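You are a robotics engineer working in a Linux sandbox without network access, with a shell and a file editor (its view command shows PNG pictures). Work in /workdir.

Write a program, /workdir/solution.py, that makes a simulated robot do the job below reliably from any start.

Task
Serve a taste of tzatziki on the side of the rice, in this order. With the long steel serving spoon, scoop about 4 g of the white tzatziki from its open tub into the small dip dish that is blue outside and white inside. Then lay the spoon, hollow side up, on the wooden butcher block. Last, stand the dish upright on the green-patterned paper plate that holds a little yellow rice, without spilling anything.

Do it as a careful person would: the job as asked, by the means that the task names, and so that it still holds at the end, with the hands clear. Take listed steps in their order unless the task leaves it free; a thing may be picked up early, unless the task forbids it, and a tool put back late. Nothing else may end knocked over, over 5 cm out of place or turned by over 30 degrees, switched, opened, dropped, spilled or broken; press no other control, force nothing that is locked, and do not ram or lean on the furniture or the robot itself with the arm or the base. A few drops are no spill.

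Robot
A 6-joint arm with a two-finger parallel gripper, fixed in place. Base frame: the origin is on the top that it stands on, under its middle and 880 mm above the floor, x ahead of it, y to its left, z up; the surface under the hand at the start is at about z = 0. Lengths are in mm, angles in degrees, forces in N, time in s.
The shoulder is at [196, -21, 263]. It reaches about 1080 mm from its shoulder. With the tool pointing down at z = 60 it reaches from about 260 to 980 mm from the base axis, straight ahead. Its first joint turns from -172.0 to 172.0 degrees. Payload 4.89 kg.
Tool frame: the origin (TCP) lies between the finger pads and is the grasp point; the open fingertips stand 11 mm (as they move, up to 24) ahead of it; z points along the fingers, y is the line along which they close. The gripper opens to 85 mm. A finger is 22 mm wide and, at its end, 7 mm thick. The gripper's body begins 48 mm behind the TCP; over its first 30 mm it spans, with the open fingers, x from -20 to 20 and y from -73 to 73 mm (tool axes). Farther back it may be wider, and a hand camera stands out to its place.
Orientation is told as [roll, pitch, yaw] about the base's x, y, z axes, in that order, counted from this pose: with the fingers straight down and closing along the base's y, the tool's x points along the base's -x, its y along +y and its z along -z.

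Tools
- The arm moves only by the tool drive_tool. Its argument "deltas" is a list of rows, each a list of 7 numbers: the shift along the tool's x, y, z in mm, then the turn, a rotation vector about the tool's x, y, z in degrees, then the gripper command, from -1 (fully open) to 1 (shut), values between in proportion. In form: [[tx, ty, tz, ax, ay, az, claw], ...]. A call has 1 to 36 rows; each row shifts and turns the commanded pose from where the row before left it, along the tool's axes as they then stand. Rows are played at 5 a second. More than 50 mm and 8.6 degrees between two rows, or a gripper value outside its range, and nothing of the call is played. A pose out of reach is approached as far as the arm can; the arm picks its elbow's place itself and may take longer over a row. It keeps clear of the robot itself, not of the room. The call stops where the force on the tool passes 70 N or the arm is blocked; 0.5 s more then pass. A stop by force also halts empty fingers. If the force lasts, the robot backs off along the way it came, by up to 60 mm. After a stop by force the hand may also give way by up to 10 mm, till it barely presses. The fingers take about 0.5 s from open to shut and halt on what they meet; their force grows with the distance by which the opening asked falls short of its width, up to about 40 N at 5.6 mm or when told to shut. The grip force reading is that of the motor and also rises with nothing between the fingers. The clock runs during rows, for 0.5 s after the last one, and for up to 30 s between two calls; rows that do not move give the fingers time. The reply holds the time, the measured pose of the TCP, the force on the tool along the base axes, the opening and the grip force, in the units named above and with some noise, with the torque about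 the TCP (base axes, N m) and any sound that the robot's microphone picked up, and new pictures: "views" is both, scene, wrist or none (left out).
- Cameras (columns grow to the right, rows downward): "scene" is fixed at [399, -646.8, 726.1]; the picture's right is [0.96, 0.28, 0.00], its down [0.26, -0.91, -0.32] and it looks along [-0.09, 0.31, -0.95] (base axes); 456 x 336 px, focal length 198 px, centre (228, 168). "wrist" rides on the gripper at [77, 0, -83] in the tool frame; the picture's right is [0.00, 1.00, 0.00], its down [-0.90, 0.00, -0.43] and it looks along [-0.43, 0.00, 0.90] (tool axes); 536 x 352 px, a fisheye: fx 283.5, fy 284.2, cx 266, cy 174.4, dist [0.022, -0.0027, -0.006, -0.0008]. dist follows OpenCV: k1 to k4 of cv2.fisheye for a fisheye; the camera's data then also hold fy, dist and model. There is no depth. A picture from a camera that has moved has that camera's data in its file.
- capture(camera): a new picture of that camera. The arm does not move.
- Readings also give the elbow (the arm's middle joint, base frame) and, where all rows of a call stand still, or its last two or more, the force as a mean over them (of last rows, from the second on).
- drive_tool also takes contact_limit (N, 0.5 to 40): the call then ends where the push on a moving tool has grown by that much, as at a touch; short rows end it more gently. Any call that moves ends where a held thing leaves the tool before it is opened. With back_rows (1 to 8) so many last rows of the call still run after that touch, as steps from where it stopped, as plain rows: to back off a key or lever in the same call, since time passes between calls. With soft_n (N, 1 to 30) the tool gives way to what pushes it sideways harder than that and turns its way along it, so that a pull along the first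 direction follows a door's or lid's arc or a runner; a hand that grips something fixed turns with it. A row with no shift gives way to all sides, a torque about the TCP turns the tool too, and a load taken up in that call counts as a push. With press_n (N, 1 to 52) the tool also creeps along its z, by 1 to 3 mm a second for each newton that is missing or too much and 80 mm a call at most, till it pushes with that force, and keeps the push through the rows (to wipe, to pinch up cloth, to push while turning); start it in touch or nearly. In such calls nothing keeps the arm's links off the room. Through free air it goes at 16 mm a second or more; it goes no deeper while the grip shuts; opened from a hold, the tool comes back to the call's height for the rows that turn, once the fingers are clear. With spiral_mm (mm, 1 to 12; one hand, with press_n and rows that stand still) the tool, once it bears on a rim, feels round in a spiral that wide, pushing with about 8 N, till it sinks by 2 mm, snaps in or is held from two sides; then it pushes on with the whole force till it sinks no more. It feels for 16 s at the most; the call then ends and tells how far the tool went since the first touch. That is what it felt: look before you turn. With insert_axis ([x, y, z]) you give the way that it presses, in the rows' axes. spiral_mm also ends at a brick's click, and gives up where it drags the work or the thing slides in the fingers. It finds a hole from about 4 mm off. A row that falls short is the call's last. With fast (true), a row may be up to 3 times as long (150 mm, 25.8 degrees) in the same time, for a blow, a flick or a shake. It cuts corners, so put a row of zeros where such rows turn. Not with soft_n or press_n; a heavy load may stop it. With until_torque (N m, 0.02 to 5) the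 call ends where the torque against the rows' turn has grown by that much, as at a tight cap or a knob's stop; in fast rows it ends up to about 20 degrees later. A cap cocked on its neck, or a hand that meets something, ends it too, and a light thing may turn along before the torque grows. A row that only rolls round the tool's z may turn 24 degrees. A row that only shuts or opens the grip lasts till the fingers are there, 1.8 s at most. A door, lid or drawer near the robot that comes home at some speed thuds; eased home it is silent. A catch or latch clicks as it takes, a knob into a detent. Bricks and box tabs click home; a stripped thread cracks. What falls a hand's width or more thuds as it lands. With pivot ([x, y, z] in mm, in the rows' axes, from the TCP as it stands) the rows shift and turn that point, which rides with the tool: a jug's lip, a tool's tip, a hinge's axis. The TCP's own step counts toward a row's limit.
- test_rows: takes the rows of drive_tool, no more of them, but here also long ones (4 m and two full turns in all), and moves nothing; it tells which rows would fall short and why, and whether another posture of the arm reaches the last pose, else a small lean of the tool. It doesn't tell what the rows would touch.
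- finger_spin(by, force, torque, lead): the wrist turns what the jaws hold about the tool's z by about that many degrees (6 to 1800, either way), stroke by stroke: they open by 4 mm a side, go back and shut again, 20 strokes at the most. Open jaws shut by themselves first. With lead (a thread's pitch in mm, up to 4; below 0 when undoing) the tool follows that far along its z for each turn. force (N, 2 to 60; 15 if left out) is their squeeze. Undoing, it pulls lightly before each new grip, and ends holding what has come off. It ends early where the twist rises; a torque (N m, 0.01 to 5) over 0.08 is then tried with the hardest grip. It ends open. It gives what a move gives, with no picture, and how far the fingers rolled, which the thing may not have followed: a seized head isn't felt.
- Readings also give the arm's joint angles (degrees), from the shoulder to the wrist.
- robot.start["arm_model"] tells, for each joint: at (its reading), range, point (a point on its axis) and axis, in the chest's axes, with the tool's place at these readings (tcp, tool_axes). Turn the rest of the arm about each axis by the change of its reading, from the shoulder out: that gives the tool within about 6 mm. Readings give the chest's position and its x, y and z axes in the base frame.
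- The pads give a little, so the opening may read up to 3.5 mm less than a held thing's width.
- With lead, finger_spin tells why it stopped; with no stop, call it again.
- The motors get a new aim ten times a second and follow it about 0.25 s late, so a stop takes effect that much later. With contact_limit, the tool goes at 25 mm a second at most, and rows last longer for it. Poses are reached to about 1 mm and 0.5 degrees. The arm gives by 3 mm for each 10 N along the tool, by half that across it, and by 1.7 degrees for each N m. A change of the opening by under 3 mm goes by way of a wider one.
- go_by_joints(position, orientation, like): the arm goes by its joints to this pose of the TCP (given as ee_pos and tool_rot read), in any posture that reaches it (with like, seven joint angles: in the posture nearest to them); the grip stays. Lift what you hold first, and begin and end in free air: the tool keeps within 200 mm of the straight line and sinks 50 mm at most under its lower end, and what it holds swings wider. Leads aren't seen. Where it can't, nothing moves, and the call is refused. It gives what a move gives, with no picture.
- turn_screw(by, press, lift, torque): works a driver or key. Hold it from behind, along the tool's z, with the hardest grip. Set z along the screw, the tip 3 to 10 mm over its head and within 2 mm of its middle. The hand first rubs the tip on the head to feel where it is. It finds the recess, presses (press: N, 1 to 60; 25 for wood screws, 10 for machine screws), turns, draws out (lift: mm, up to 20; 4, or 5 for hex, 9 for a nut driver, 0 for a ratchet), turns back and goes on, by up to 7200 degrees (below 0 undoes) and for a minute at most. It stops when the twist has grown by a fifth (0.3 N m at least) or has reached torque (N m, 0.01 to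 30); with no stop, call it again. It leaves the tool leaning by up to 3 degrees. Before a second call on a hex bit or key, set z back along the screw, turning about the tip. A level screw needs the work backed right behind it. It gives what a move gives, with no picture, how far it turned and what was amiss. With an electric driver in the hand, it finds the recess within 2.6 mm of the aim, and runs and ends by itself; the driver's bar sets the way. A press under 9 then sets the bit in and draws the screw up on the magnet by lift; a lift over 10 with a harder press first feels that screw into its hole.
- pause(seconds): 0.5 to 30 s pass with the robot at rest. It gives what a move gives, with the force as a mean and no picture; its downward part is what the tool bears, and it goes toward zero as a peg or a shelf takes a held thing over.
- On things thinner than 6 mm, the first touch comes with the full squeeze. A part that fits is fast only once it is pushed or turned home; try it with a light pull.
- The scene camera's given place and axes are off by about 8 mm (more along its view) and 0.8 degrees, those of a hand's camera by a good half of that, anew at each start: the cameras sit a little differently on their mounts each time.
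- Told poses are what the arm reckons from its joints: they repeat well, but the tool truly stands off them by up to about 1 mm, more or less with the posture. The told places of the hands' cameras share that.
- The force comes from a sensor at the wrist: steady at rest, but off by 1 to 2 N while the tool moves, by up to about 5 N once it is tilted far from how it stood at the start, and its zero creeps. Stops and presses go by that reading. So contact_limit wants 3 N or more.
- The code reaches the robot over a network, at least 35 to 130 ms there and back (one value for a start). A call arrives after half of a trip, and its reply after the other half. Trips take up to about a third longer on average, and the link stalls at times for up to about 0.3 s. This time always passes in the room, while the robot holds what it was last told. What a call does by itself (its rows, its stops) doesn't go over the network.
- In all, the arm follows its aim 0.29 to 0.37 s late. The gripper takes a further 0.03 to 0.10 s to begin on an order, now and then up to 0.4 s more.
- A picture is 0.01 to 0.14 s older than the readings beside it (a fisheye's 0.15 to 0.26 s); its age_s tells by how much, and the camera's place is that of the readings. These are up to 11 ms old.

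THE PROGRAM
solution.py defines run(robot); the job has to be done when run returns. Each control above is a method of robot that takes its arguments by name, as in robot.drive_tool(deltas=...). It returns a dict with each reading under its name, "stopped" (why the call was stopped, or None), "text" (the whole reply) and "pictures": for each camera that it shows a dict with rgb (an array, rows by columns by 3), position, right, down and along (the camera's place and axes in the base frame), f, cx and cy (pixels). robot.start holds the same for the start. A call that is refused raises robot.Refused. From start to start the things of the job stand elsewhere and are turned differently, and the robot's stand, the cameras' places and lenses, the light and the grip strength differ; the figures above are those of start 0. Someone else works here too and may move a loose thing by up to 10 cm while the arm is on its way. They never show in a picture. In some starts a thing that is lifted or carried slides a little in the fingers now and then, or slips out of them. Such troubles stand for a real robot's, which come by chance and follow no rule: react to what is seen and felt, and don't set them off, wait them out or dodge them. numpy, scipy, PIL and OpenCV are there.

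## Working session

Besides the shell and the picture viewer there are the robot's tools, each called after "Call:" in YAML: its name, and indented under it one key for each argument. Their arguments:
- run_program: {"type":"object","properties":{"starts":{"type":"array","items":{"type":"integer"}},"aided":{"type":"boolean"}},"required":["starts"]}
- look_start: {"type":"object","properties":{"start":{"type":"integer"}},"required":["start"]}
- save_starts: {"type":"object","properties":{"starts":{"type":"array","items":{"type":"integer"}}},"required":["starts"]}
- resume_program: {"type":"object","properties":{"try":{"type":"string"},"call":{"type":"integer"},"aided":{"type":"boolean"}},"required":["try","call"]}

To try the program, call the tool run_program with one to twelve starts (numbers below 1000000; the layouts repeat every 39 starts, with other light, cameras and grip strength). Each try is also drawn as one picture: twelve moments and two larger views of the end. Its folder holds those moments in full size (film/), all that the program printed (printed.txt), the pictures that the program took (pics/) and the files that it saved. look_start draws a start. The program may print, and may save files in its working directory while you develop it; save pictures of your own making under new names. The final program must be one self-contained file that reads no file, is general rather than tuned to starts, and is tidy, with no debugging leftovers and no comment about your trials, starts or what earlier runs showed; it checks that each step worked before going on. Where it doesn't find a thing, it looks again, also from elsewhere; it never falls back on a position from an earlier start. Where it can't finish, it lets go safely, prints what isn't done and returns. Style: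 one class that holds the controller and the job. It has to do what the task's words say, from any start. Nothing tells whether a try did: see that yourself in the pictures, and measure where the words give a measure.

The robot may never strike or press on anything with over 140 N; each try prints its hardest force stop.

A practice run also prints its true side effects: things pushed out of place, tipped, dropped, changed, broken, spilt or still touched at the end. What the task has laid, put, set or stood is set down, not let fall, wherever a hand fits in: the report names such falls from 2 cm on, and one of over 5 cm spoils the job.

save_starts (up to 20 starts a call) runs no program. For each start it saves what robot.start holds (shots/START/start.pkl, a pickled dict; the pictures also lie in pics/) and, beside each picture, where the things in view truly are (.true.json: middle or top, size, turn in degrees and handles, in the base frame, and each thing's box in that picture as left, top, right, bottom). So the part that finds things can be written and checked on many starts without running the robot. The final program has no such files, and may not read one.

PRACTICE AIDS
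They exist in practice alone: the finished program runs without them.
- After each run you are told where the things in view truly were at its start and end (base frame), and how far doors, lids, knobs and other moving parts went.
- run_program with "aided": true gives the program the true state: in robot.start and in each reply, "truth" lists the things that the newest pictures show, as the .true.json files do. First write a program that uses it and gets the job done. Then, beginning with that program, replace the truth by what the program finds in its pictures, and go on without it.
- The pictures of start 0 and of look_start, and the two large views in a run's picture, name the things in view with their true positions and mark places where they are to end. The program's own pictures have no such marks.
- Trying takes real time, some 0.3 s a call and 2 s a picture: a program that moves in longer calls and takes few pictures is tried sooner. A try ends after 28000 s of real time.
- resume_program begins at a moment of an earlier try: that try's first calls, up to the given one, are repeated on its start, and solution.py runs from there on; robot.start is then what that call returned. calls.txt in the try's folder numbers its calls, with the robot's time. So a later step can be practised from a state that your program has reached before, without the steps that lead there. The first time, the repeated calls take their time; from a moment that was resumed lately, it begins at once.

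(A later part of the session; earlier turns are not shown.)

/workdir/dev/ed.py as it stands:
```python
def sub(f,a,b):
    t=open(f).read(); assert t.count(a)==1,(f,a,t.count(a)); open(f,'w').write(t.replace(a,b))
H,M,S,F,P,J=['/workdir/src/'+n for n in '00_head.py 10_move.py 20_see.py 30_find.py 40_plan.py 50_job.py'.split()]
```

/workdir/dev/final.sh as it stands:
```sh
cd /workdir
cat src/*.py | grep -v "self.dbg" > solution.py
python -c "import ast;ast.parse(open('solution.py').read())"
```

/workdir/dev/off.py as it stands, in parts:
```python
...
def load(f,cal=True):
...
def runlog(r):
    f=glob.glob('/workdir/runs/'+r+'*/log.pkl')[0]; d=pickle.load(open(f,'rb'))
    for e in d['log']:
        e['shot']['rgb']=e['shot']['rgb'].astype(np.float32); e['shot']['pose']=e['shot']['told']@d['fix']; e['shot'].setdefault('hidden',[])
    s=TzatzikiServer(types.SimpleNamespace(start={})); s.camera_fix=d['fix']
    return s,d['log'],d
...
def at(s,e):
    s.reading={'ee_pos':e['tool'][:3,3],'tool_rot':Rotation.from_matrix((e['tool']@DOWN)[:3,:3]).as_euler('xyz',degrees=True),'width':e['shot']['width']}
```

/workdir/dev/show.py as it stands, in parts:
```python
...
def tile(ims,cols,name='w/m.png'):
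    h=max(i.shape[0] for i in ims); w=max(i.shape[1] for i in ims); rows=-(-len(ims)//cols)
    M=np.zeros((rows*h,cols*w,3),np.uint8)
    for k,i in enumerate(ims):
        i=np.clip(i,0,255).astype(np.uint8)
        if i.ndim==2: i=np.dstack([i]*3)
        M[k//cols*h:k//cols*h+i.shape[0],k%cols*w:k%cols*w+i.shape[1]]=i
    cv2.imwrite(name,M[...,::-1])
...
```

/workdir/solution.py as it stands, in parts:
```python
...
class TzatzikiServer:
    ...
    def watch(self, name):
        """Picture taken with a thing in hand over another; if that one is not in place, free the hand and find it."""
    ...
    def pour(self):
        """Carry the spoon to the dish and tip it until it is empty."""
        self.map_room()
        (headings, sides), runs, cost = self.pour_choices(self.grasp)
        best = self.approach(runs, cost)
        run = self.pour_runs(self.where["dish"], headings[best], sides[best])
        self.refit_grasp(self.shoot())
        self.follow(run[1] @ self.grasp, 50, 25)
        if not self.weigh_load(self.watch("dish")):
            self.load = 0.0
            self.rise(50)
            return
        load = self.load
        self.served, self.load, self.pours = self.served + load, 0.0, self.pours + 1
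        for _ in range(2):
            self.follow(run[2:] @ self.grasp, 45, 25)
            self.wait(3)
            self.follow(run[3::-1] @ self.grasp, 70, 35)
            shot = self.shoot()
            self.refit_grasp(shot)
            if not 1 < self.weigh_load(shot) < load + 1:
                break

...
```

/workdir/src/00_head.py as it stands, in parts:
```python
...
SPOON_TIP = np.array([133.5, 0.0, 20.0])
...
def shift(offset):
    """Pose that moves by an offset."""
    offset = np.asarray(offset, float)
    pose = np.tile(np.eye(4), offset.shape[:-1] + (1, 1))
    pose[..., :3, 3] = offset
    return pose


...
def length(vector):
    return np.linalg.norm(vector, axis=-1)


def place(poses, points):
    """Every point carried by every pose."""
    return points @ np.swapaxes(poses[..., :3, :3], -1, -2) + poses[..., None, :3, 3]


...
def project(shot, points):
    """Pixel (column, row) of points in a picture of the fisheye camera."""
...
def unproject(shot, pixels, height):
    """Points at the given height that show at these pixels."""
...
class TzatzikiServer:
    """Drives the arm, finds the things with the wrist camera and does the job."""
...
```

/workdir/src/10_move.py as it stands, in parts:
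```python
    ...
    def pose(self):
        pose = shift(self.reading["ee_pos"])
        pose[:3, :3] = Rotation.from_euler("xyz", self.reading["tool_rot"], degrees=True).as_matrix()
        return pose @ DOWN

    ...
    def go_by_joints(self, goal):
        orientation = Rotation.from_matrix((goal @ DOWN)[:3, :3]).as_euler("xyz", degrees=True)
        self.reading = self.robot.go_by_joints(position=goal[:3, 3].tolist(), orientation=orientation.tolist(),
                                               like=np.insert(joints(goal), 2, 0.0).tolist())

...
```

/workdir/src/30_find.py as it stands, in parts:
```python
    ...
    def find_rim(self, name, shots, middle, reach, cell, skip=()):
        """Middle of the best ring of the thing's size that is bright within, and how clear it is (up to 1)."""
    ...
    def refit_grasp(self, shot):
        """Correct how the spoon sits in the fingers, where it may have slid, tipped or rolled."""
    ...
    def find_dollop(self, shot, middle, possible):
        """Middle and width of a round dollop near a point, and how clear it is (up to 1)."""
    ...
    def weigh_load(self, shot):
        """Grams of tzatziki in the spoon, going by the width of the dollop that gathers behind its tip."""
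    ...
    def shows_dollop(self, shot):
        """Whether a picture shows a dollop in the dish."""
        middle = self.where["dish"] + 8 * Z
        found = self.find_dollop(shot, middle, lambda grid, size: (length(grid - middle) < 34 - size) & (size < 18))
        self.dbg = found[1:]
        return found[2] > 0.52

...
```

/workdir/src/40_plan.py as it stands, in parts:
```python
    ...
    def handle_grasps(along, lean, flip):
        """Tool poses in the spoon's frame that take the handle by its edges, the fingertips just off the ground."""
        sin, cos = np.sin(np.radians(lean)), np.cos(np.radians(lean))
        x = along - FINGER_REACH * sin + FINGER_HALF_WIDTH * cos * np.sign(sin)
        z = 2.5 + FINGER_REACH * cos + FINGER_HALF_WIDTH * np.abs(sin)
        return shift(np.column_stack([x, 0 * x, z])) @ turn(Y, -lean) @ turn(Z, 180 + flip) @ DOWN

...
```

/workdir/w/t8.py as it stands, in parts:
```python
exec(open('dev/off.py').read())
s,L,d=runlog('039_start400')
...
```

View /workdir/runs/040_start400/film.png

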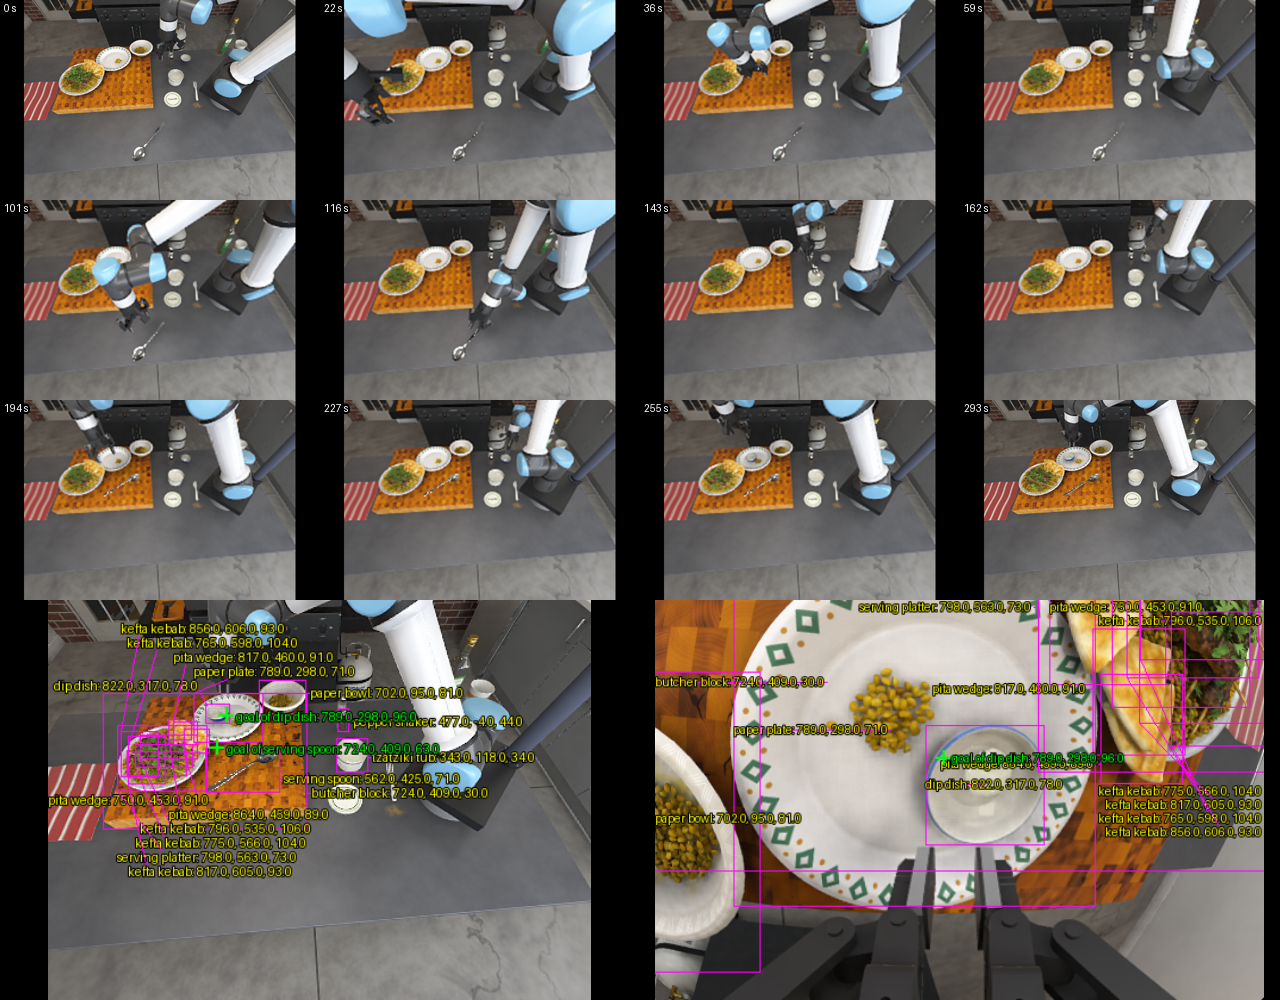

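Call:
run_program:
  starts: [414,416,417,418]

```text
start 414: the program ran to its end; ended at 220 s after 129 calls; force stops 0; side effects: none; picture: runs/041_start414/film.png
truly, at the start (base frame, mm): serving spoon middle [272.0, -766.0, 11.0], turned -63.0 degrees; tzatziki tub middle [726.0, -597.0, 34.0], turned 128.0 degrees; dip dish middle [835.0, -481.0, 15.0], turned -45.0 degrees; butcher block middle [510.0, -266.0, 30.0], turned -45.0 degrees; paper plate middle [619.0, -201.0, 73.0], turned -45.0 degrees; kefta kebab middle [384.0, -192.0, 106.0], turned -65.0 degrees; kefta kebab middle [353.0, -213.0, 105.0], turned -65.0 degrees; pita wedge middle [466.0, -240.0, 91.0]; pita wedge middle [460.0, -174.0, 91.0]; kefta kebab middle [321.0, -223.0, 105.0], turned -64.0 degrees; pita wedge middle [461.0, -126.0, 89.0]; kefta kebab middle [315.0, -173.0, 93.0], turned -155.0 degrees; serving platter middle [356.0, -191.0, 73.0], turned -45.0 degrees; kefta kebab middle [313.0, -134.0, 93.0], turned -155.0 degrees
truly, at the end (base frame, mm): serving spoon middle [534.0, -421.0, 71.0], turned 180.0 degrees; tzatziki tub middle [726.0, -597.0, 34.0], turned 128.0 degrees; dip dish middle [601.0, -170.0, 78.0], turned -2.0 degrees; butcher block middle [510.0, -266.0, 30.0], turned -45.0 degrees; paper plate middle [619.0, -201.0, 72.0], turned -45.0 degrees; pita wedge middle [466.0, -240.0, 91.0]; pita wedge middle [460.0, -174.0, 91.0]; pita wedge middle [461.0, -126.0, 89.0]; kefta kebab middle [384.0, -192.0, 106.0], turned -65.0 degrees; kefta kebab middle [353.0, -213.0, 105.0], turned -65.0 degrees; serving platter middle [356.0, -191.0, 73.0], turned -45.0 degrees; kefta kebab middle [315.0, -173.0, 93.0], turned -155.0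 degrees; kefta kebab middle [321.0, -223.0, 105.0], turned -64.0 degrees; paper bowl middle [824.0, -288.0, 81.0], turned -45.0 degrees; kefta kebab middle [313.0, -134.0, 93.0], turned -155.0 degrees

start 416: the program ran to its end; ended at 226 s after 129 calls; force stops 0; side effects: none; picture: runs/041_start416/film.png
truly, at the start (base frame, mm): serving spoon middle [271.0, 247.0, 11.0], turned -161.0 degrees; tzatziki tub middle [328.0, -167.0, 34.0], turned -97.0 degrees; dip dish middle [185.0, -306.0, 15.0], turned 108.0 degrees; butcher block middle [801.0, -173.0, 30.0], turned 180.0 degrees; paper plate middle [770.0, -295.0, 73.0], turned 180.0 degrees
truly, at the end (base frame, mm): serving spoon middle [685.0, -55.0, 71.0], turned -135.0 degrees; tzatziki tub middle [328.0, -167.0, 34.0], turned -97.0 degrees; dip dish middle [805.0, -308.0, 78.0], turned 76.0 degrees; butcher block middle [801.0, -173.0, 30.0], turned 180.0 degrees; paper plate middle [770.0, -296.0, 72.0], turned -180.0 degrees; pita wedge middle [935.0, -237.0, 89.0]; pita wedge middle [902.0, -202.0, 91.0]; pita wedge middle [850.0, -160.0, 91.0]; paper bowl middle [563.0, -379.0, 81.0], turned 180.0 degrees; kefta kebab middle [943.0, -135.0, 106.0], turned 160.0 degrees; kefta kebab middle [950.0, -99.0, 105.0], turned 160.0 degrees; serving platter middle [963.0, -117.0, 73.0], turned 180.0 degrees; kefta kebab middle [1005.0, -101.0, 93.0], turned 70.0 degrees; kefta kebab middle [1034.0, -127.0, 93.0], turned 70.0 degrees; kefta kebab middle [965.0, -70.0, 105.0], turned 161.0 degrees

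start 417: the program ran to its end; ended at 230 s after 129 calls; force stops 0; side effects: none; picture: runs/041_start417/film.png
truly, at the start (base frame, mm): serving spoon middle [571.0, 337.0, 11.0], turned -157.0 degrees; tzatziki tub middle [362.0, -114.0, 34.0], turned -5.0 degrees; dip dish middle [216.0, -280.0, 15.0], turned 119.0 degrees; butcher block middle [801.0, -172.0, 30.0], turned 180.0 degrees; paper plate middle [770.0, -295.0, 73.0], turned 180.0 degrees; tzatziki tub lid middle [365.0, 50.0, 5.0], turned 180.0 degrees; pepper shaker middle [335.0, -290.0, 44.0], turned -150.0 degrees; paper bowl middle [564.0, -379.0, 81.0], turned -180.0 degrees; plastic fork middle [190.0, -10.0, 6.0], turned -96.0 degrees; salt shaker middle [325.0, -375.0, 44.0], turned 180.0 degrees; pita wedge middle [850.0, -160.0, 91.0]
truly, at the end (base frame, mm): serving spoon middle [682.0, -56.0, 71.0], turned -135.0 degrees; tzatziki tub middle [362.0, -114.0, 34.0], turned -5.0 degrees; dip dish middle [803.0, -309.0, 78.0], turned 90.0 degrees; butcher block middle [801.0, -172.0, 30.0], turned 180.0 degrees; paper plate middle [770.0, -296.0, 72.0], turned -180.0 degrees; pita wedge middle [902.0, -202.0, 91.0]; pita wedge middle [935.0, -237.0, 89.0]; pita wedge middle [850.0, -160.0, 91.0]; paper bowl middle [564.0, -379.0, 81.0], turned -180.0 degrees; kefta kebab middle [943.0, -135.0, 106.0], turned 160.0 degrees; kefta kebab middle [950.0, -98.0, 105.0], turned 160.0 degrees; serving platter middle [963.0, -116.0, 73.0], turned 180.0 degrees; kefta kebab middle [1005.0, -100.0, 93.0], turned 70.0 degrees; kefta kebab middle [1034.0, -127.0, 93.0], turned 70.0 degrees; kefta kebab middle [965.0, -69.0, 105.0], turned 161.0 degrees

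start 418: the program ran to its end; ended at 238 s after 129 calls; force stops 0; side effects: none; picture: runs/041_start418/film.png
truly, at the start (base frame, mm): serving spoon middle [153.0, 530.0, 11.0], turned 35.0 degrees; tzatziki tub middle [363.0, 143.0, 34.0], turned 120.0 degrees; dip dish middle [415.0, -108.0, 15.0], turned 101.0 degrees; butcher block middle [724.0, 409.0, 30.0], turned -135.0 degrees; paper plate middle [789.0, 301.0, 73.0], turned -135.0 degrees; salt shaker middle [530.0, -71.0, 44.0], turned -135.0 degrees; pepper shaker middle [477.0, -3.0, 44.0], turned -105.0 degrees; paper bowl middle [702.0, 95.0, 81.0], turned -135.0 degrees; olive oil bottle middle [233.0, -375.0, 144.0], turned -125.0 degrees
truly, at the end (base frame, mm): serving spoon middle [560.0, 422.0, 71.0], turned -105.0 degrees; tzatziki tub middle [363.0, 143.0, 34.0], turned 120.0 degrees; dip dish middle [821.0, 316.0, 78.0], turned 88.0 degrees; butcher block middle [724.0, 409.0, 30.0], turned -135.0 degrees; paper plate middle [789.0, 300.0, 72.0], turned -135.0 degrees; pita wedge middle [816.0, 460.0, 91.0]; pita wedge middle [864.0, 459.0, 89.0]; pita wedge middle [749.0, 453.0, 91.0]; paper bowl middle [702.0, 95.0, 81.0], turned -135.0 degrees; kefta kebab middle [797.0, 536.0, 106.0], turned -155.0 degrees; kefta kebab middle [776.0, 567.0, 105.0], turned -155.0 degrees; serving platter middle [798.0, 563.0, 73.0], turned -135.0 degrees; kefta kebab middle [817.0, 605.0, 93.0], turned 115.0 degrees; kefta kebab middle [856.0, 606.0, 93.0], turned 115.0 degrees; kefta kebab middle [767.0, 598.0, 105.0], turned -154.0 degrees
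```

Call:
run_program:
  starts: [419,420,421,422,423,426,428,430]

```text
start 419: the program ran to its end; ended at 319 s after 181 calls; force stops 0; side effects: none; picture: runs/042_start419/film.png
truly, at the start (base frame, mm): serving spoon middle [668.0, -526.0, 11.0], turned -11.0 degrees; tzatziki tub middle [940.0, -80.0, 34.0], turned 0.0 degrees; dip dish middle [1077.0, -37.0, 15.0], turned 2.0 degrees; butcher block middle [549.0, -28.0, 30.0], turned 0.0 degrees; paper plate middle [580.0, 95.0, 73.0], turned 0.0 degrees; pita wedge middle [500.0, -40.0, 91.0]; pita wedge middle [448.0, 2.0, 91.0]; pita wedge middle [415.0, 37.0, 89.0]; kefta kebab middle [407.0, -65.0, 106.0], turned -20.0 degrees; kefta kebab middle [400.0, -101.0, 105.0], turned -20.0 degrees; serving platter middle [387.0, -84.0, 73.0], turned 0.0 degrees; kefta kebab middle [384.0, -131.0, 105.0], turned -19.0 degrees; kefta kebab middle [345.0, -100.0, 93.0], turned -110.0 degrees; kefta kebab middle [316.0, -73.0, 93.0], turned -110.0 degrees; paper bowl middle [786.0, 179.0, 81.0], turned 0.0 degrees
truly, at the end (base frame, mm): serving spoon middle [648.0, -152.0, 71.0], turned 45.0 degrees; tzatziki tub middle [940.0, -80.0, 34.0], turned 0.0 degrees; dip dish middle [545.0, 108.0, 78.0], turned 133.0 degrees; butcher block middle [549.0, -28.0, 30.0], turned 0.0 degrees; paper plate middle [580.0, 96.0, 72.0], turned 0.0 degrees; pita wedge middle [500.0, -40.0, 91.0]; pita wedge middle [448.0, 2.0, 91.0]; pita wedge middle [415.0, 37.0, 89.0]; kefta kebab middle [408.0, -65.0, 106.0], turned -20.0 degrees; kefta kebab middle [400.0, -102.0, 105.0], turned -20.0 degrees; serving platter middle [387.0, -84.0, 73.0], turned 0.0 degrees; kefta kebab middle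 [345.0, -100.0, 93.0], turned -110.0 degrees; kefta kebab middle [385.0, -131.0, 105.0], turned -19.0 degrees; kefta kebab middle [316.0, -73.0, 93.0], turned -110.0 degrees; paper bowl middle [786.0, 179.0, 81.0], turned 0.0 degrees
Trouble: the spoon slipped out of the fingers.

start 420: the program ran to its end; ended at 401 s after 229 calls; force stops 0; side effects: none; picture: runs/042_start420/film.png
truly, at the start (base frame, mm): serving spoon middle [289.0, -735.0, 11.0], turned 158.0 degrees; tzatziki tub middle [808.0, -645.0, 34.0], turned 145.0 degrees; dip dish middle [863.0, -434.0, 15.0], turned -64.0 degrees; butcher block middle [510.0, -266.0, 30.0], turned -45.0 degrees; paper plate middle [619.0, -201.0, 73.0], turned -45.0 degrees; pita wedge middle [466.0, -240.0, 91.0]; pita wedge middle [460.0, -174.0, 91.0]; kefta kebab middle [384.0, -192.0, 106.0], turned -65.0 degrees; kefta kebab middle [353.0, -213.0, 105.0], turned -65.0 degrees; kefta kebab middle [321.0, -223.0, 105.0], turned -64.0 degrees; pita wedge middle [461.0, -126.0, 89.0]; serving platter middle [356.0, -192.0, 73.0], turned -45.0 degrees; kefta kebab middle [315.0, -173.0, 93.0], turned -155.0 degrees; kefta kebab middle [313.0, -134.0, 93.0], turned -155.0 degrees; paper bowl middle [824.0, -288.0, 81.0], turned -45.0 degrees
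truly, at the end (base frame, mm): serving spoon middle [536.0, -420.0, 71.0], turned -180.0 degrees; tzatziki tub middle [808.0, -645.0, 34.0], turned 146.0 degrees; dip dish middle [600.0, -172.0, 78.0], turned -51.0 degrees; butcher block middle [510.0, -266.0, 30.0], turned -45.0 degrees; paper plate middle [619.0, -201.0, 72.0], turned -45.0 degrees; pita wedge middle [466.0, -240.0, 91.0]; pita wedge middle [460.0, -174.0, 91.0]; pita wedge middle [461.0, -126.0, 89.0]; kefta kebab middle [384.0, -193.0, 106.0], turned -65.0 degrees; kefta kebab middle [353.0, -214.0, 105.0], turned -65.0 degrees; serving platter middle [356.0, -192.0, 73.0], turned -45.0 degrees; kefta kebab middle [315.0, -173.0, 93.0], turned -155.0 degrees; kefta kebab middle [321.0, -223.0, 105.0], turned -64.0 degrees; paper bowl middle [824.0, -288.0, 81.0], turned -45.0 degrees; kefta kebab middle [313.0, -134.0, 93.0], turned -155.0 degrees
Trouble: the dish slipped out of the fingers.

start 421: the program ran to its end; ended at 249 s after 141 calls; force stops 0; side effects: none; picture: runs/042_start421/film.png
truly, at the start (base frame, mm): serving spoon middle [377.0, 311.0, 11.0], turned -171.0 degrees; tzatziki tub middle [201.0, -264.0, 34.0], turned -47.0 degrees; dip dish middle [206.0, -417.0, 15.0], turned 70.0 degrees; butcher block middle [801.0, -223.0, 30.0], turned 180.0 degrees; paper plate middle [770.0, -345.0, 73.0], turned 180.0 degrees; tzatziki tub lid middle [365.0, 0.0, 5.0], turned 180.0 degrees
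truly, at the end (base frame, mm): serving spoon middle [682.0, -117.0, 71.0], turned -135.0 degrees; tzatziki tub middle [201.0, -264.0, 34.0], turned -47.0 degrees; dip dish middle [806.0, -358.0, 78.0], turned 53.0 degrees; butcher block middle [801.0, -223.0, 30.0], turned 180.0 degrees; paper plate middle [770.0, -346.0, 72.0], turned -180.0 degrees; pita wedge middle [935.0, -287.0, 89.0]; pita wedge middle [902.0, -253.0, 91.0]; pita wedge middle [850.0, -210.0, 91.0]; paper bowl middle [563.0, -429.0, 81.0], turned 180.0 degrees; kefta kebab middle [942.0, -185.0, 106.0], turned 160.0 degrees; kefta kebab middle [949.0, -149.0, 105.0], turned 160.0 degrees; serving platter middle [962.0, -167.0, 73.0], turned 180.0 degrees; kefta kebab middle [1005.0, -151.0, 93.0], turned 70.0 degrees; kefta kebab middle [1034.0, -177.0, 93.0], turned 70.0 degrees; kefta kebab middle [965.0, -120.0, 105.0], turned 161.0 degrees

start 422: the program ran to its end; ended at 274 s after 145 calls; force stops 0; side effects: none; picture: runs/042_start422/film.png
truly, at the start (base frame, mm): serving spoon middle [393.0, 218.0, 11.0], turned 147.0 degrees; tzatziki tub middle [419.0, -231.0, 34.0], turned 8.0 degrees; dip dish middle [221.0, -404.0, 15.0], turned 6.0 degrees; butcher block middle [801.0, -223.0, 30.0], turned 180.0 degrees; paper plate middle [770.0, -345.0, 73.0], turned 180.0 degrees; paper bowl middle [563.0, -429.0, 81.0], turned 180.0 degrees; pepper shaker middle [335.0, -340.0, 44.0], turned -150.0 degrees; tzatziki tub lid middle [365.0, 0.0, 5.0], turned 180.0 degrees; salt shaker middle [325.0, -425.0, 44.0], turned 180.0 degrees; pita wedge middle [850.0, -210.0, 91.0]; pita wedge middle [902.0, -253.0, 91.0]; plastic fork middle [190.0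, -60.0, 6.0], turned -96.0 degrees
truly, at the end (base frame, mm): serving spoon middle [679.0, -124.0, 71.0], turned 45.0 degrees; tzatziki tub middle [419.0, -231.0, 34.0], turned 8.0 degrees; dip dish middle [805.0, -359.0, 78.0], turned 5.0 degrees; butcher block middle [801.0, -223.0, 30.0], turned 180.0 degrees; paper plate middle [770.0, -346.0, 72.0], turned -180.0 degrees; pita wedge middle [935.0, -287.0, 89.0]; pita wedge middle [902.0, -252.0, 91.0]; pita wedge middle [850.0, -210.0, 91.0]; paper bowl middle [563.0, -429.0, 81.0], turned 180.0 degrees; kefta kebab middle [942.0, -185.0, 106.0], turned 160.0 degrees; kefta kebab middle [950.0, -149.0, 105.0], turned 160.0 degrees; serving platter middle [963.0, -167.0, 73.0], turned 180.0 degrees; kefta kebab middle [1005.0, -151.0, 93.0], turned 70.0 degrees; kefta kebab middle [1034.0, -177.0, 93.0], turned 70.0 degrees; kefta kebab middle [965.0, -120.0, 105.0], turned 161.0 degrees

start 423: the program ran to its end; ended at 402 s after 222 calls; force stops 0; side effects: none; picture: runs/042_start423/film.png
truly, at the start (base frame, mm): serving spoon middle [344.0, -687.0, 11.0], turned 170.0 degrees; tzatziki tub middle [750.0, -636.0, 34.0], turned 139.0 degrees; dip dish middle [834.0, -481.0, 15.0], turned -45.0 degrees; butcher block middle [510.0, -266.0, 30.0], turned -45.0 degrees; paper plate middle [619.0, -201.0, 73.0], turned -45.0 degrees; kefta kebab middle [321.0, -223.0, 105.0], turned -64.0 degrees; kefta kebab middle [353.0, -213.0, 105.0], turned -65.0 degrees; kefta kebab middle [315.0, -173.0, 93.0], turned -155.0 degrees; kefta kebab middle [384.0, -192.0, 106.0], turned -65.0 degrees; serving platter middle [356.0, -192.0, 73.0], turned -45.0 degrees; kefta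 kebab middle [313.0, -134.0, 93.0], turned -155.0 degrees; pita wedge middle [466.0, -240.0, 91.0]
truly, at the end (base frame, mm): serving spoon middle [536.0, -419.0, 71.0], turned -179.0 degrees; tzatziki tub middle [750.0, -636.0, 34.0], turned 139.0 degrees; dip dish middle [600.0, -165.0, 78.0], turned 89.0 degrees; butcher block middle [510.0, -266.0, 30.0], turned -45.0 degrees; paper plate middle [619.0, -201.0, 72.0], turned -45.0 degrees; pita wedge middle [459.0, -174.0, 91.0]; pita wedge middle [466.0, -240.0, 91.0]; pita wedge middle [461.0, -126.0, 89.0]; paper bowl middle [824.0, -288.0, 81.0], turned -45.0 degrees; kefta kebab middle [384.0, -193.0, 106.0], turned -65.0 degrees; kefta kebab middle [353.0, -214.0, 105.0], turned -65.0 degrees; serving platter middle [356.0, -192.0, 73.0], turned -45.0 degrees; kefta kebab middle [314.0, -173.0, 93.0], turned -155.0 degrees; kefta kebab middle [321.0, -223.0, 105.0], turned -64.0 degrees; kefta kebab middle [313.0, -134.0, 93.0], turned -155.0 degrees
Trouble: the spoon is not where it was seen.

start 426: the program ran to its end; ended at 293 s after 164 calls; force stops 0; side effects: none; picture: runs/042_start426/film.png
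truly, at the start (base frame, mm): serving spoon middle [298.0, 285.0, 11.0], turned 44.0 degrees; tzatziki tub middle [368.0, -175.0, 34.0], turned 79.0 degrees; dip dish middle [197.0, -320.0, 15.0], turned 77.0 degrees; butcher block middle [801.0, -222.0, 30.0], turned 180.0 degrees; paper plate middle [770.0, -345.0, 73.0], turned 180.0 degrees; tzatziki tub lid middle [365.0, 0.0, 5.0], turned 180.0 degrees; pepper shaker middle [335.0, -340.0, 44.0], turned -150.0 degrees; paper bowl middle [564.0, -429.0, 81.0], turned -180.0 degrees
truly, at the end (base frame, mm): serving spoon middle [677.0, -122.0, 71.0], turned 45.0 degrees; tzatziki tub middle [368.0, -175.0, 34.0], turned 79.0 degrees; dip dish middle [805.0, -357.0, 78.0], turned 48.0 degrees; butcher block middle [801.0, -222.0, 30.0], turned 180.0 degrees; paper plate middle [770.0, -346.0, 72.0], turned -180.0 degrees; pita wedge middle [902.0, -252.0, 91.0]; pita wedge middle [935.0, -286.0, 89.0]; pita wedge middle [850.0, -209.0, 91.0]; paper bowl middle [564.0, -429.0, 81.0], turned -180.0 degrees; kefta kebab middle [943.0, -185.0, 106.0], turned 160.0 degrees; kefta kebab middle [950.0, -148.0, 105.0], turned 160.0 degrees; serving platter middle [963.0, -166.0, 73.0], turned 180.0 degrees; kefta kebab middle [1005.0, -150.0, 93.0], turned 70.0 degrees; kefta kebab middle [1034.0, -177.0, 93.0], turned 70.0 degrees; kefta kebab middle [965.0, -119.0, 105.0], turned 161.0 degrees

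start 428: the program ran to its end; ended at 282 s after 158 calls; force stops 0; side effects: none; picture: runs/042_start428/film.png
truly, at the start (base frame, mm): serving spoon middle [794.0, -507.0, 11.0], turned -176.0 degrees; tzatziki tub middle [1064.0, -51.0, 34.0], turned -82.0 degrees; dip dish middle [944.0, -31.0, 15.0], turned -176.0 degrees; butcher block middle [549.0, -28.0, 30.0], turned 0.0 degrees; paper plate middle [580.0, 95.0, 73.0], turned 0.0 degrees; kefta kebab middle [384.0, -131.0, 105.0], turned -19.0 degrees; kefta kebab middle [400.0, -101.0, 105.0], turned -20.0 degrees; kefta kebab middle [407.0, -65.0, 106.0], turned -20.0 degrees; pita wedge middle [500.0, -40.0, 91.0]; serving platter middle [387.0, -84.0, 73.0], turned 0.0 degrees; kefta kebab middle [345.0, -100.0, 93.0], turned -110.0 degrees; kefta kebab middle [316.0, -73.0, 93.0], turned -110.0 degrees; pita wedge middle [448.0, 2.0, 91.0]
truly, at the end (base frame, mm): serving spoon middle [681.0, -119.0, 71.0], turned -120.0 degrees; tzatziki tub middle [1064.0, -51.0, 34.0], turned -82.0 degrees; dip dish middle [547.0, 106.0, 78.0], turned -40.0 degrees; butcher block middle [549.0, -28.0, 30.0], turned 0.0 degrees; paper plate middle [580.0, 95.0, 72.0], turned 0.0 degrees; pita wedge middle [499.0, -40.0, 91.0]; pita wedge middle [448.0, 2.0, 91.0]; pita wedge middle [415.0, 37.0, 89.0]; paper bowl middle [786.0, 179.0, 81.0], turned 0.0 degrees; kefta kebab middle [407.0, -65.0, 106.0], turned -20.0 degrees; kefta kebab middle [400.0, -102.0, 105.0], turned -20.0 degrees; serving platter middle [387.0, -84.0, 73.0], turned 0.0 degrees; kefta kebab middle [344.0, -100.0, 93.0], turned -110.0 degrees; kefta kebab middle [384.0, -131.0, 105.0], turned -19.0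 degrees; kefta kebab middle [316.0, -73.0, 93.0], turned -110.0 degrees; pepper shaker middle [1015.0, 90.0, 44.0], turned 30.0 degrees

start 430: the program ran to its end; ended at 259 s after 156 calls; force stops 0; side effects: none; picture: runs/042_start430/film.png
truly, at the start (base frame, mm): serving spoon middle [345.0, 277.0, 11.0], turned 120.0 degrees; tzatziki tub middle [157.0, -259.0, 34.0], turned -71.0 degrees; dip dish middle [311.0, -236.0, 15.0], turned -40.0 degrees; butcher block middle [751.0, -222.0, 30.0], turned 180.0 degrees; paper plate middle [720.0, -345.0, 73.0], turned 180.0 degrees; tzatziki tub lid middle [315.0, 0.0, 5.0], turned 180.0 degrees
truly, at the end (base frame, mm): serving spoon middle [657.0, -86.0, 71.0], turned -150.0 degrees; tzatziki tub middle [157.0, -259.0, 34.0], turned -71.0 degrees; dip dish middle [752.0, -356.0, 78.0], turned -13.0 degrees; butcher block middle [751.0, -223.0, 30.0], turned -180.0 degrees; paper plate middle [720.0, -346.0, 72.0], turned -180.0 degrees; pita wedge middle [800.0, -209.0, 91.0]; pita wedge middle [852.0, -252.0, 91.0]; pita wedge middle [885.0, -287.0, 89.0]; kefta kebab middle [892.0, -185.0, 106.0], turned 160.0 degrees; kefta kebab middle [900.0, -148.0, 105.0], turned 160.0 degrees; serving platter middle [912.0, -166.0, 73.0], turned 180.0 degrees; kefta kebab middle [955.0, -150.0, 93.0], turned 70.0 degrees; kefta kebab middle [984.0, -177.0, 93.0], turned 70.0 degrees; paper bowl middle [514.0, -429.0, 81.0], turned -180.0 degrees
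Trouble: the dish slipped out of the fingers.
```

```bash
cd /workdir; ls runs/042_start419/pics | tail -4; cat runs/042_start419/pics/$(ls runs/042_start419/pics | grep json | tail -1); cat > w/t9.py <<'E'
exec(open('dev/off.py').read())
import json,os
from PIL import Image
ends={414:((534,-421),(835,-481)),416:((685,-55),(185,-306)),417:((682,-56),(216,-280)),418:((560,422),(415,-108)),419:((648,-152),(1077,-37)),420:((536,-420),(863,-434)),421:((682,-117),(206,-417)),422:((679,-124),(221,-404)),423:((536,-419),(834,-481)),426:((677,-122),(197,-320)),428:((681,-119),(944,-31)),430:((657,-86),(311,-236))}
def shot(f):
    j=json.load(open(f[:-4]+'.json')); p=shift(j['position']); p[:3,:3]=Rotation.from_matrix(np.column_stack([j['right'],j['down'],j['along']])).as_matrix()
    return dict(rgb=np.asarray(Image.open(f).convert('RGB'),np.float32),pose=p,focal=np.array([j['f'],j['fy']]),centre=np.array([j['cx'],j['cy']]),dist=np.array(j['dist']),width=85,hidden=[])
def aim(sh,z):
    return unproject(sh,[266,135],z)
s=TzatzikiServer(types.SimpleNamespace(start={}))
ims=[]
for n,(sp,di) in ends.items():
    r=glob.glob('runs/04[12]_start%d'%n)[0]; S_=[shot(f) for f in sorted(glob.glob(r+'/pics/*wrist.png'))[1:]]
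    k=[i for i,x in enumerate(S_) if length(aim(x,72)[:2]-sp)<70 and 230<length(x['pose'][:3,3]-[*sp,72])<330 and i>len(S_)-24]
    a=S_[k[-1]]; c=project(a,np.array([*sp,72.])).astype(int)
    dd=[x for x in S_[k[0]:] if length(aim(x,30)[:2]-di)<50 and 225<length(x['pose'][:3,3]-[*di,30])<265][:2]
    ws=[]
    for x in dd:
        s.where['dish']=s.find_rim('dish',[x],np.array([*di,0.]),30,1.5)[0]; s.shows_dollop(x); ws.append((float(s.dbg[0]),round(float(s.dbg[1]),2)))
    print(n,ws)
    def crop(x,c,h,w):
        im=cv2.copyMakeBorder(x['rgb'].astype(np.uint8),200,200,200,200,0); return im[c[1]+200-h:c[1]+200+h,c[0]+200-w:c[0]+200+w]
    c2=project(dd[0],np.array([*di,20.])).astype(int)
    t=np.hstack([crop(a,c,88,150),cv2.resize(crop(dd[0],c2,60,60),(176,176)),cv2.resize(S_[-1]['rgb'].astype(np.uint8)[:,92:444],(176,176),interpolation=cv2.INTER_AREA)])
    cv2.putText(t,str(n),(3,14),0,.5,(255,255,255),2); ims.append(t)
tile(ims,2)
E
python w/t9.py; cat runs/04[12]_start*/printed.txt
```

```text
205_wrist.json
205_wrist.png
211_wrist.json
211_wrist.png
{"position": [481.9, 41.7, 292.7], "right": [0.3304, 0.897, 0.2937], "down": [0.9179, -0.3779, 0.1213], "along": [0.2199, 0.2294, -0.9481], "f": 283.5, "cx": 266.0, "cy": 174.4, "fy": 284.2, "dist": [0.022, -0.0027, -0.006, -0.0008], "model": "fisheye", "age_s": 0.16}414 [(29.0, 0.78), (27.0, 0.66)]
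416 [(30.0, 0.76), (26.0, 0.67)]
417 [(26.0, 0.67), (25.5, 0.65)]
418 [(22.0, 0.76), (20.5, 0.63)]
419 [(27.0, 0.79), (26.0, 0.73)]
420 [(26.5, 0.83), (24.5, 0.73)]
421 [(30.5, 0.75), (29.5, 0.74)]
422 [(30.5, 0.73), (28.0, 0.69)]
423 [(28.5, 0.8), (25.0, 0.7)]
426 [(28.5, 0.76), (27.5, 0.71)]
428 [(27.0, 0.75), (24.0, 0.77)]
430 [(27.5, 0.74), (26.0, 0.74)]
Trouble: the spoon slipped out of the fingers.
Trouble: the dish slipped out of the fingers.
Trouble: the spoon is not where it was seen.
Trouble: the dish slipped out of the fingers.
```

View /workdir/w/m.png

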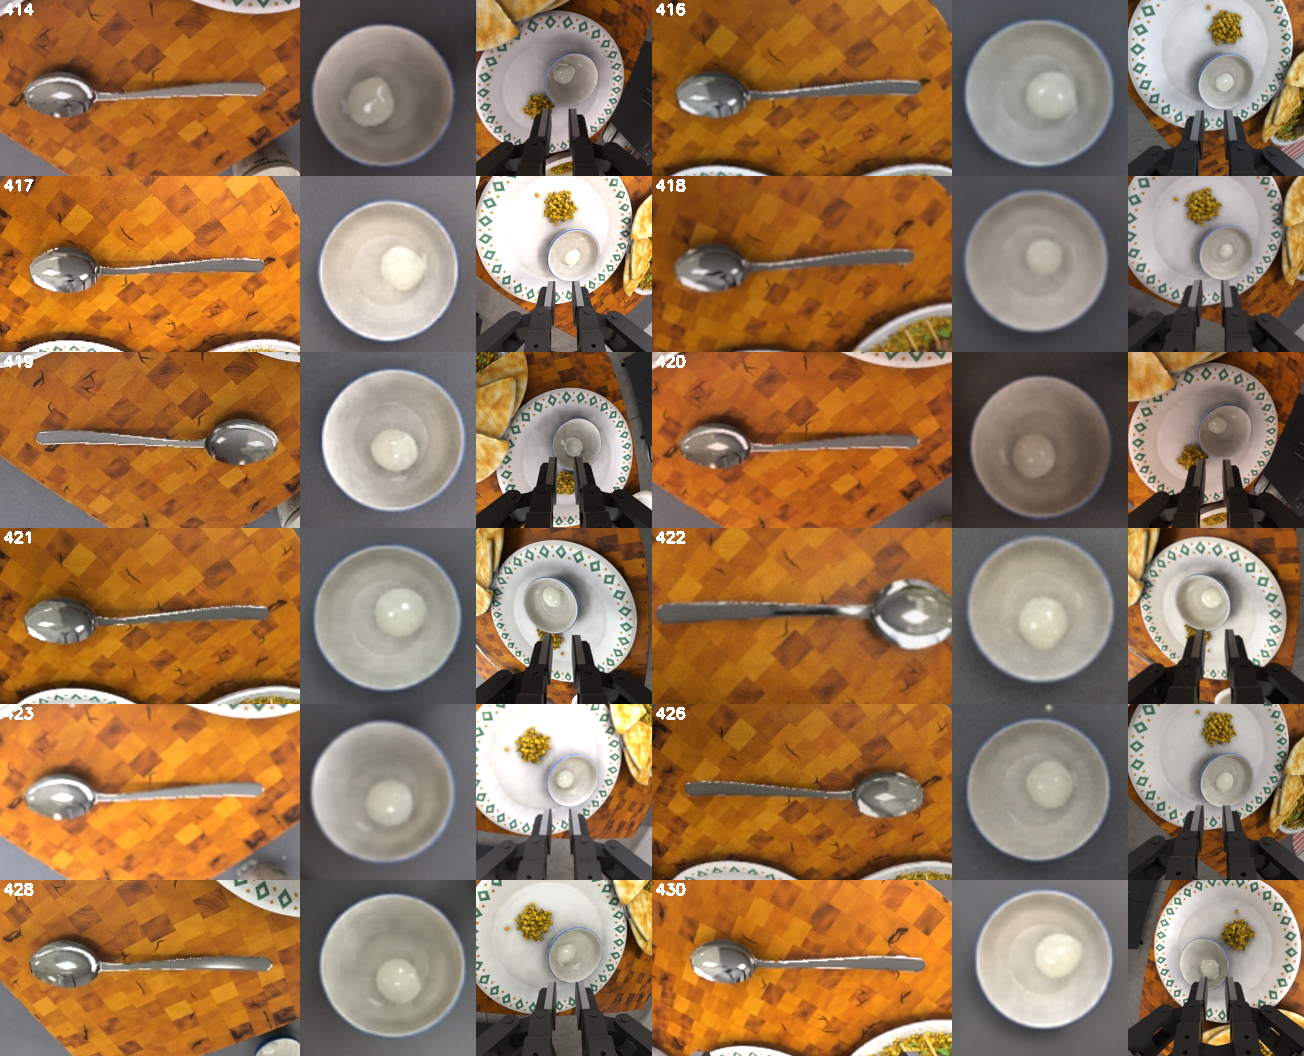

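```bash
cd /workdir; cat > w/t10.py <<'E'
exec(open('dev/off.py').read())
from PIL import Image
ims=[]
for n in (418,417):
    fs=sorted(glob.glob('runs/041_start%d/pics/*wrist.png'%n))
    print(n,len(fs),[f.split('/')[-1][:3] for f in fs])
    for f in fs[-15:-9]:
        im=np.asarray(Image.open(f).convert('RGB'))[0:230,156:376].copy(); im=cv2.resize(im,None,fx=1,fy=1); cv2.putText(im,'%d %s'%(n,f.split('/')[-1][:3]),(3,14),0,.5,(255,255,0),1); ims.append(im)
tile(ims,6)
E
python w/t10.py
```

```text
418 39 ['000', '003', '007', '010', '014', '017', '021', '024', '028', '031', '035', '039', '043', '047', '050', '054', '057', '061', '065', '071', '074', '076', '085', '087', '092', '095', '097', '102', '116', '119', '123', '126', '129', '133', '137', '140', '142', '148', '154']
417 39 ['000', '003', '007', '010', '014', '017', '021', '024', '028', '031', '035', '039', '043', '046', '050', '054', '057', '061', '065', '071', '073', '076', '084', '086', '091', '094', '097', '102', '116', '119', '123', '126', '129', '132', '137', '140', '142', '148', '154']
```

View /workdir/w/m.png

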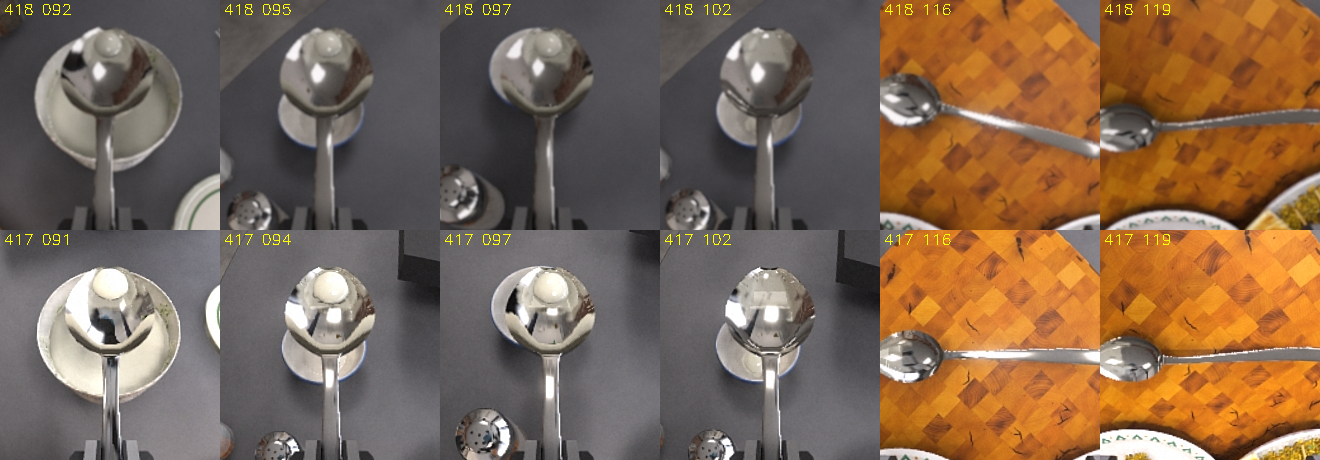

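```bash
cd /workdir; cat > w/t11.py <<'E'
exec(open('dev/off.py').read())
import json
from PIL import Image
def shot(f):
    j=json.load(open(f[:-4]+'.json')); p=shift(j['position']); p[:3,:3]=Rotation.from_matrix(np.column_stack([j['right'],j['down'],j['along']])).as_matrix()
    return dict(rgb=np.asarray(Image.open(f).convert('RGB'),np.float32),pose=p,focal=np.array([j['f'],j['fy']]),centre=np.array([j['cx'],j['cy']]),dist=np.array(j['dist']),width=11.5,hidden=[])
_,L,d=runlog('039_start407'); e=[e for e in L if e['tag'].endswith('scoop')][-1]
cam=np.linalg.inv(e['tool'])@e['shot']['pose']
s=TzatzikiServer(types.SimpleNamespace(start={})); ims=[]
fs=sorted(glob.glob('runs/041_start418/pics/*wrist.png'))
def setp(sh): at(s,dict(tool=sh['pose']@np.linalg.inv(cam),shot=sh))
best=None; sh=shot(fs[-14]); setp(sh)
for al,le in [(-30,60),(-30,52),(-12,60),(-12,52),(-12,44),(0,44)]:
    s.seat=s.grasp=s.handle_grasps(np.array([al*1.]),np.array([le*1.]),0)[0]; s.refit_grasp(sh); s.refit_grasp(sh); print(al,le,s.dbg[1])
    if best is None or s.dbg[1]>best[0]: best=(s.dbg[1],s.grasp,s.seat)
_,s.grasp,s.seat=best
for f in fs[-15:-12]:
    sh=shot(f); setp(sh); s.refit_grasp(sh); g=s.weigh_load(sh); print(f[-13:],g,s.dbg)
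    spoon=s.pose@np.linalg.inv(s.grasp); middle,tip=place(spoon,np.array([[116.0,0,17],SPOON_TIP])); pixel=length(middle-sh['pose'][:3,3])/sh['focal'][0]
    out=[]
    for r in np.arange(7,13.1,.5):
        c,w,sc=s.find_dollop(sh,middle,lambda grid,radius:(length(grid-middle)<16)&(np.abs(length(project(sh,grid)-project(sh,tip))*pixel-radius-2)<7)&(radius==r)); out.append('%.0f:%.2f'%(w,sc))
    print(*out)
    ims.append(cv2.resize(sh['rgb'].astype(np.uint8)[10:130,206:326],None,fx=3.5,fy=3.5,interpolation=cv2.INTER_CUBIC))
tile(ims,3)
E
timeout 120 python w/t11.py
```

```text
-30 60 0.5852031
-30 52 0.5890202
-12 60 0.6116483
-12 52 0.62277544
-12 44 0.6293573
0 44 0.6321044
092_wrist.png 4.2445568005536645 (np.float64(23.0), np.float32(0.6603424))
14:0.58 15:0.59 16:0.59 17:0.58 18:0.53 19:0.55 20:0.57 21:0.62 22:0.65 23:0.66 24:0.65 25:0.61 26:0.52
095_wrist.png 1.8766327025355396 (np.float64(17.0), np.float32(0.67256695))
14:0.58 15:0.61 16:0.65 17:0.67 18:0.64 19:0.55 20:0.55 21:0.57 22:0.63 23:0.66 24:0.67 25:0.66 26:0.62
097_wrist.png 1.8766327025355396 (np.float64(17.0), np.float32(0.6749911))
14:0.59 15:0.62 16:0.65 17:0.67 18:0.65 19:0.54 20:0.55 21:0.58 22:0.62 23:0.64 24:0.64 25:0.61 26:0.56
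```

View /workdir/w/m.png

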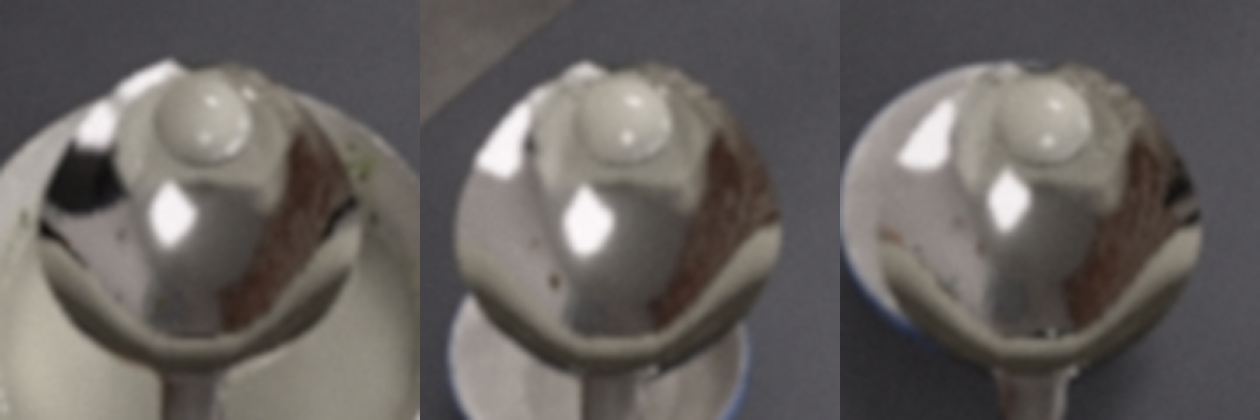

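```bash
cd /workdir; cp solution.py w/final_042.py; python - <<'E'
exec(open('dev/ed.py').read())
sub(J,'''        """Carry the spoon to the dish and tip it until it is empty."""''','''        """Carry the spoon to the dish and, if a second look agrees on its load, tip it until it is empty."""''')
sub(J,'''        if not self.weigh_load(self.watch("dish")):
            self.load = 0.0
''','''        seen = self.weigh_load(self.watch("dish"))
        if not seen or (abs(seen - self.load) > 1.4 and self.dips < 8):
            if 0 < seen < self.load:
                self.tip_height = max(self.tip_height - 2, 15)
            self.load = 0.0
''')
E
sh dev/final.sh; diff w/final_042.py solution.py; awk 'length>120' solution.py; grep -c dbg solution.py; python -c "import solution"
```

```text
1183c1183
<         """Carry the spoon to the dish and tip it until it is empty."""
---
>         """Carry the spoon to the dish and, if a second look agrees on its load, tip it until it is empty."""
1190c1190,1193
<         if not self.weigh_load(self.watch("dish")):
---
>         seen = self.weigh_load(self.watch("dish"))
>         if not seen or (abs(seen - self.load) > 1.4 and self.dips < 8):
>             if 0 < seen < self.load:
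>                 self.tip_height = max(self.tip_height - 2, 15)
0
```

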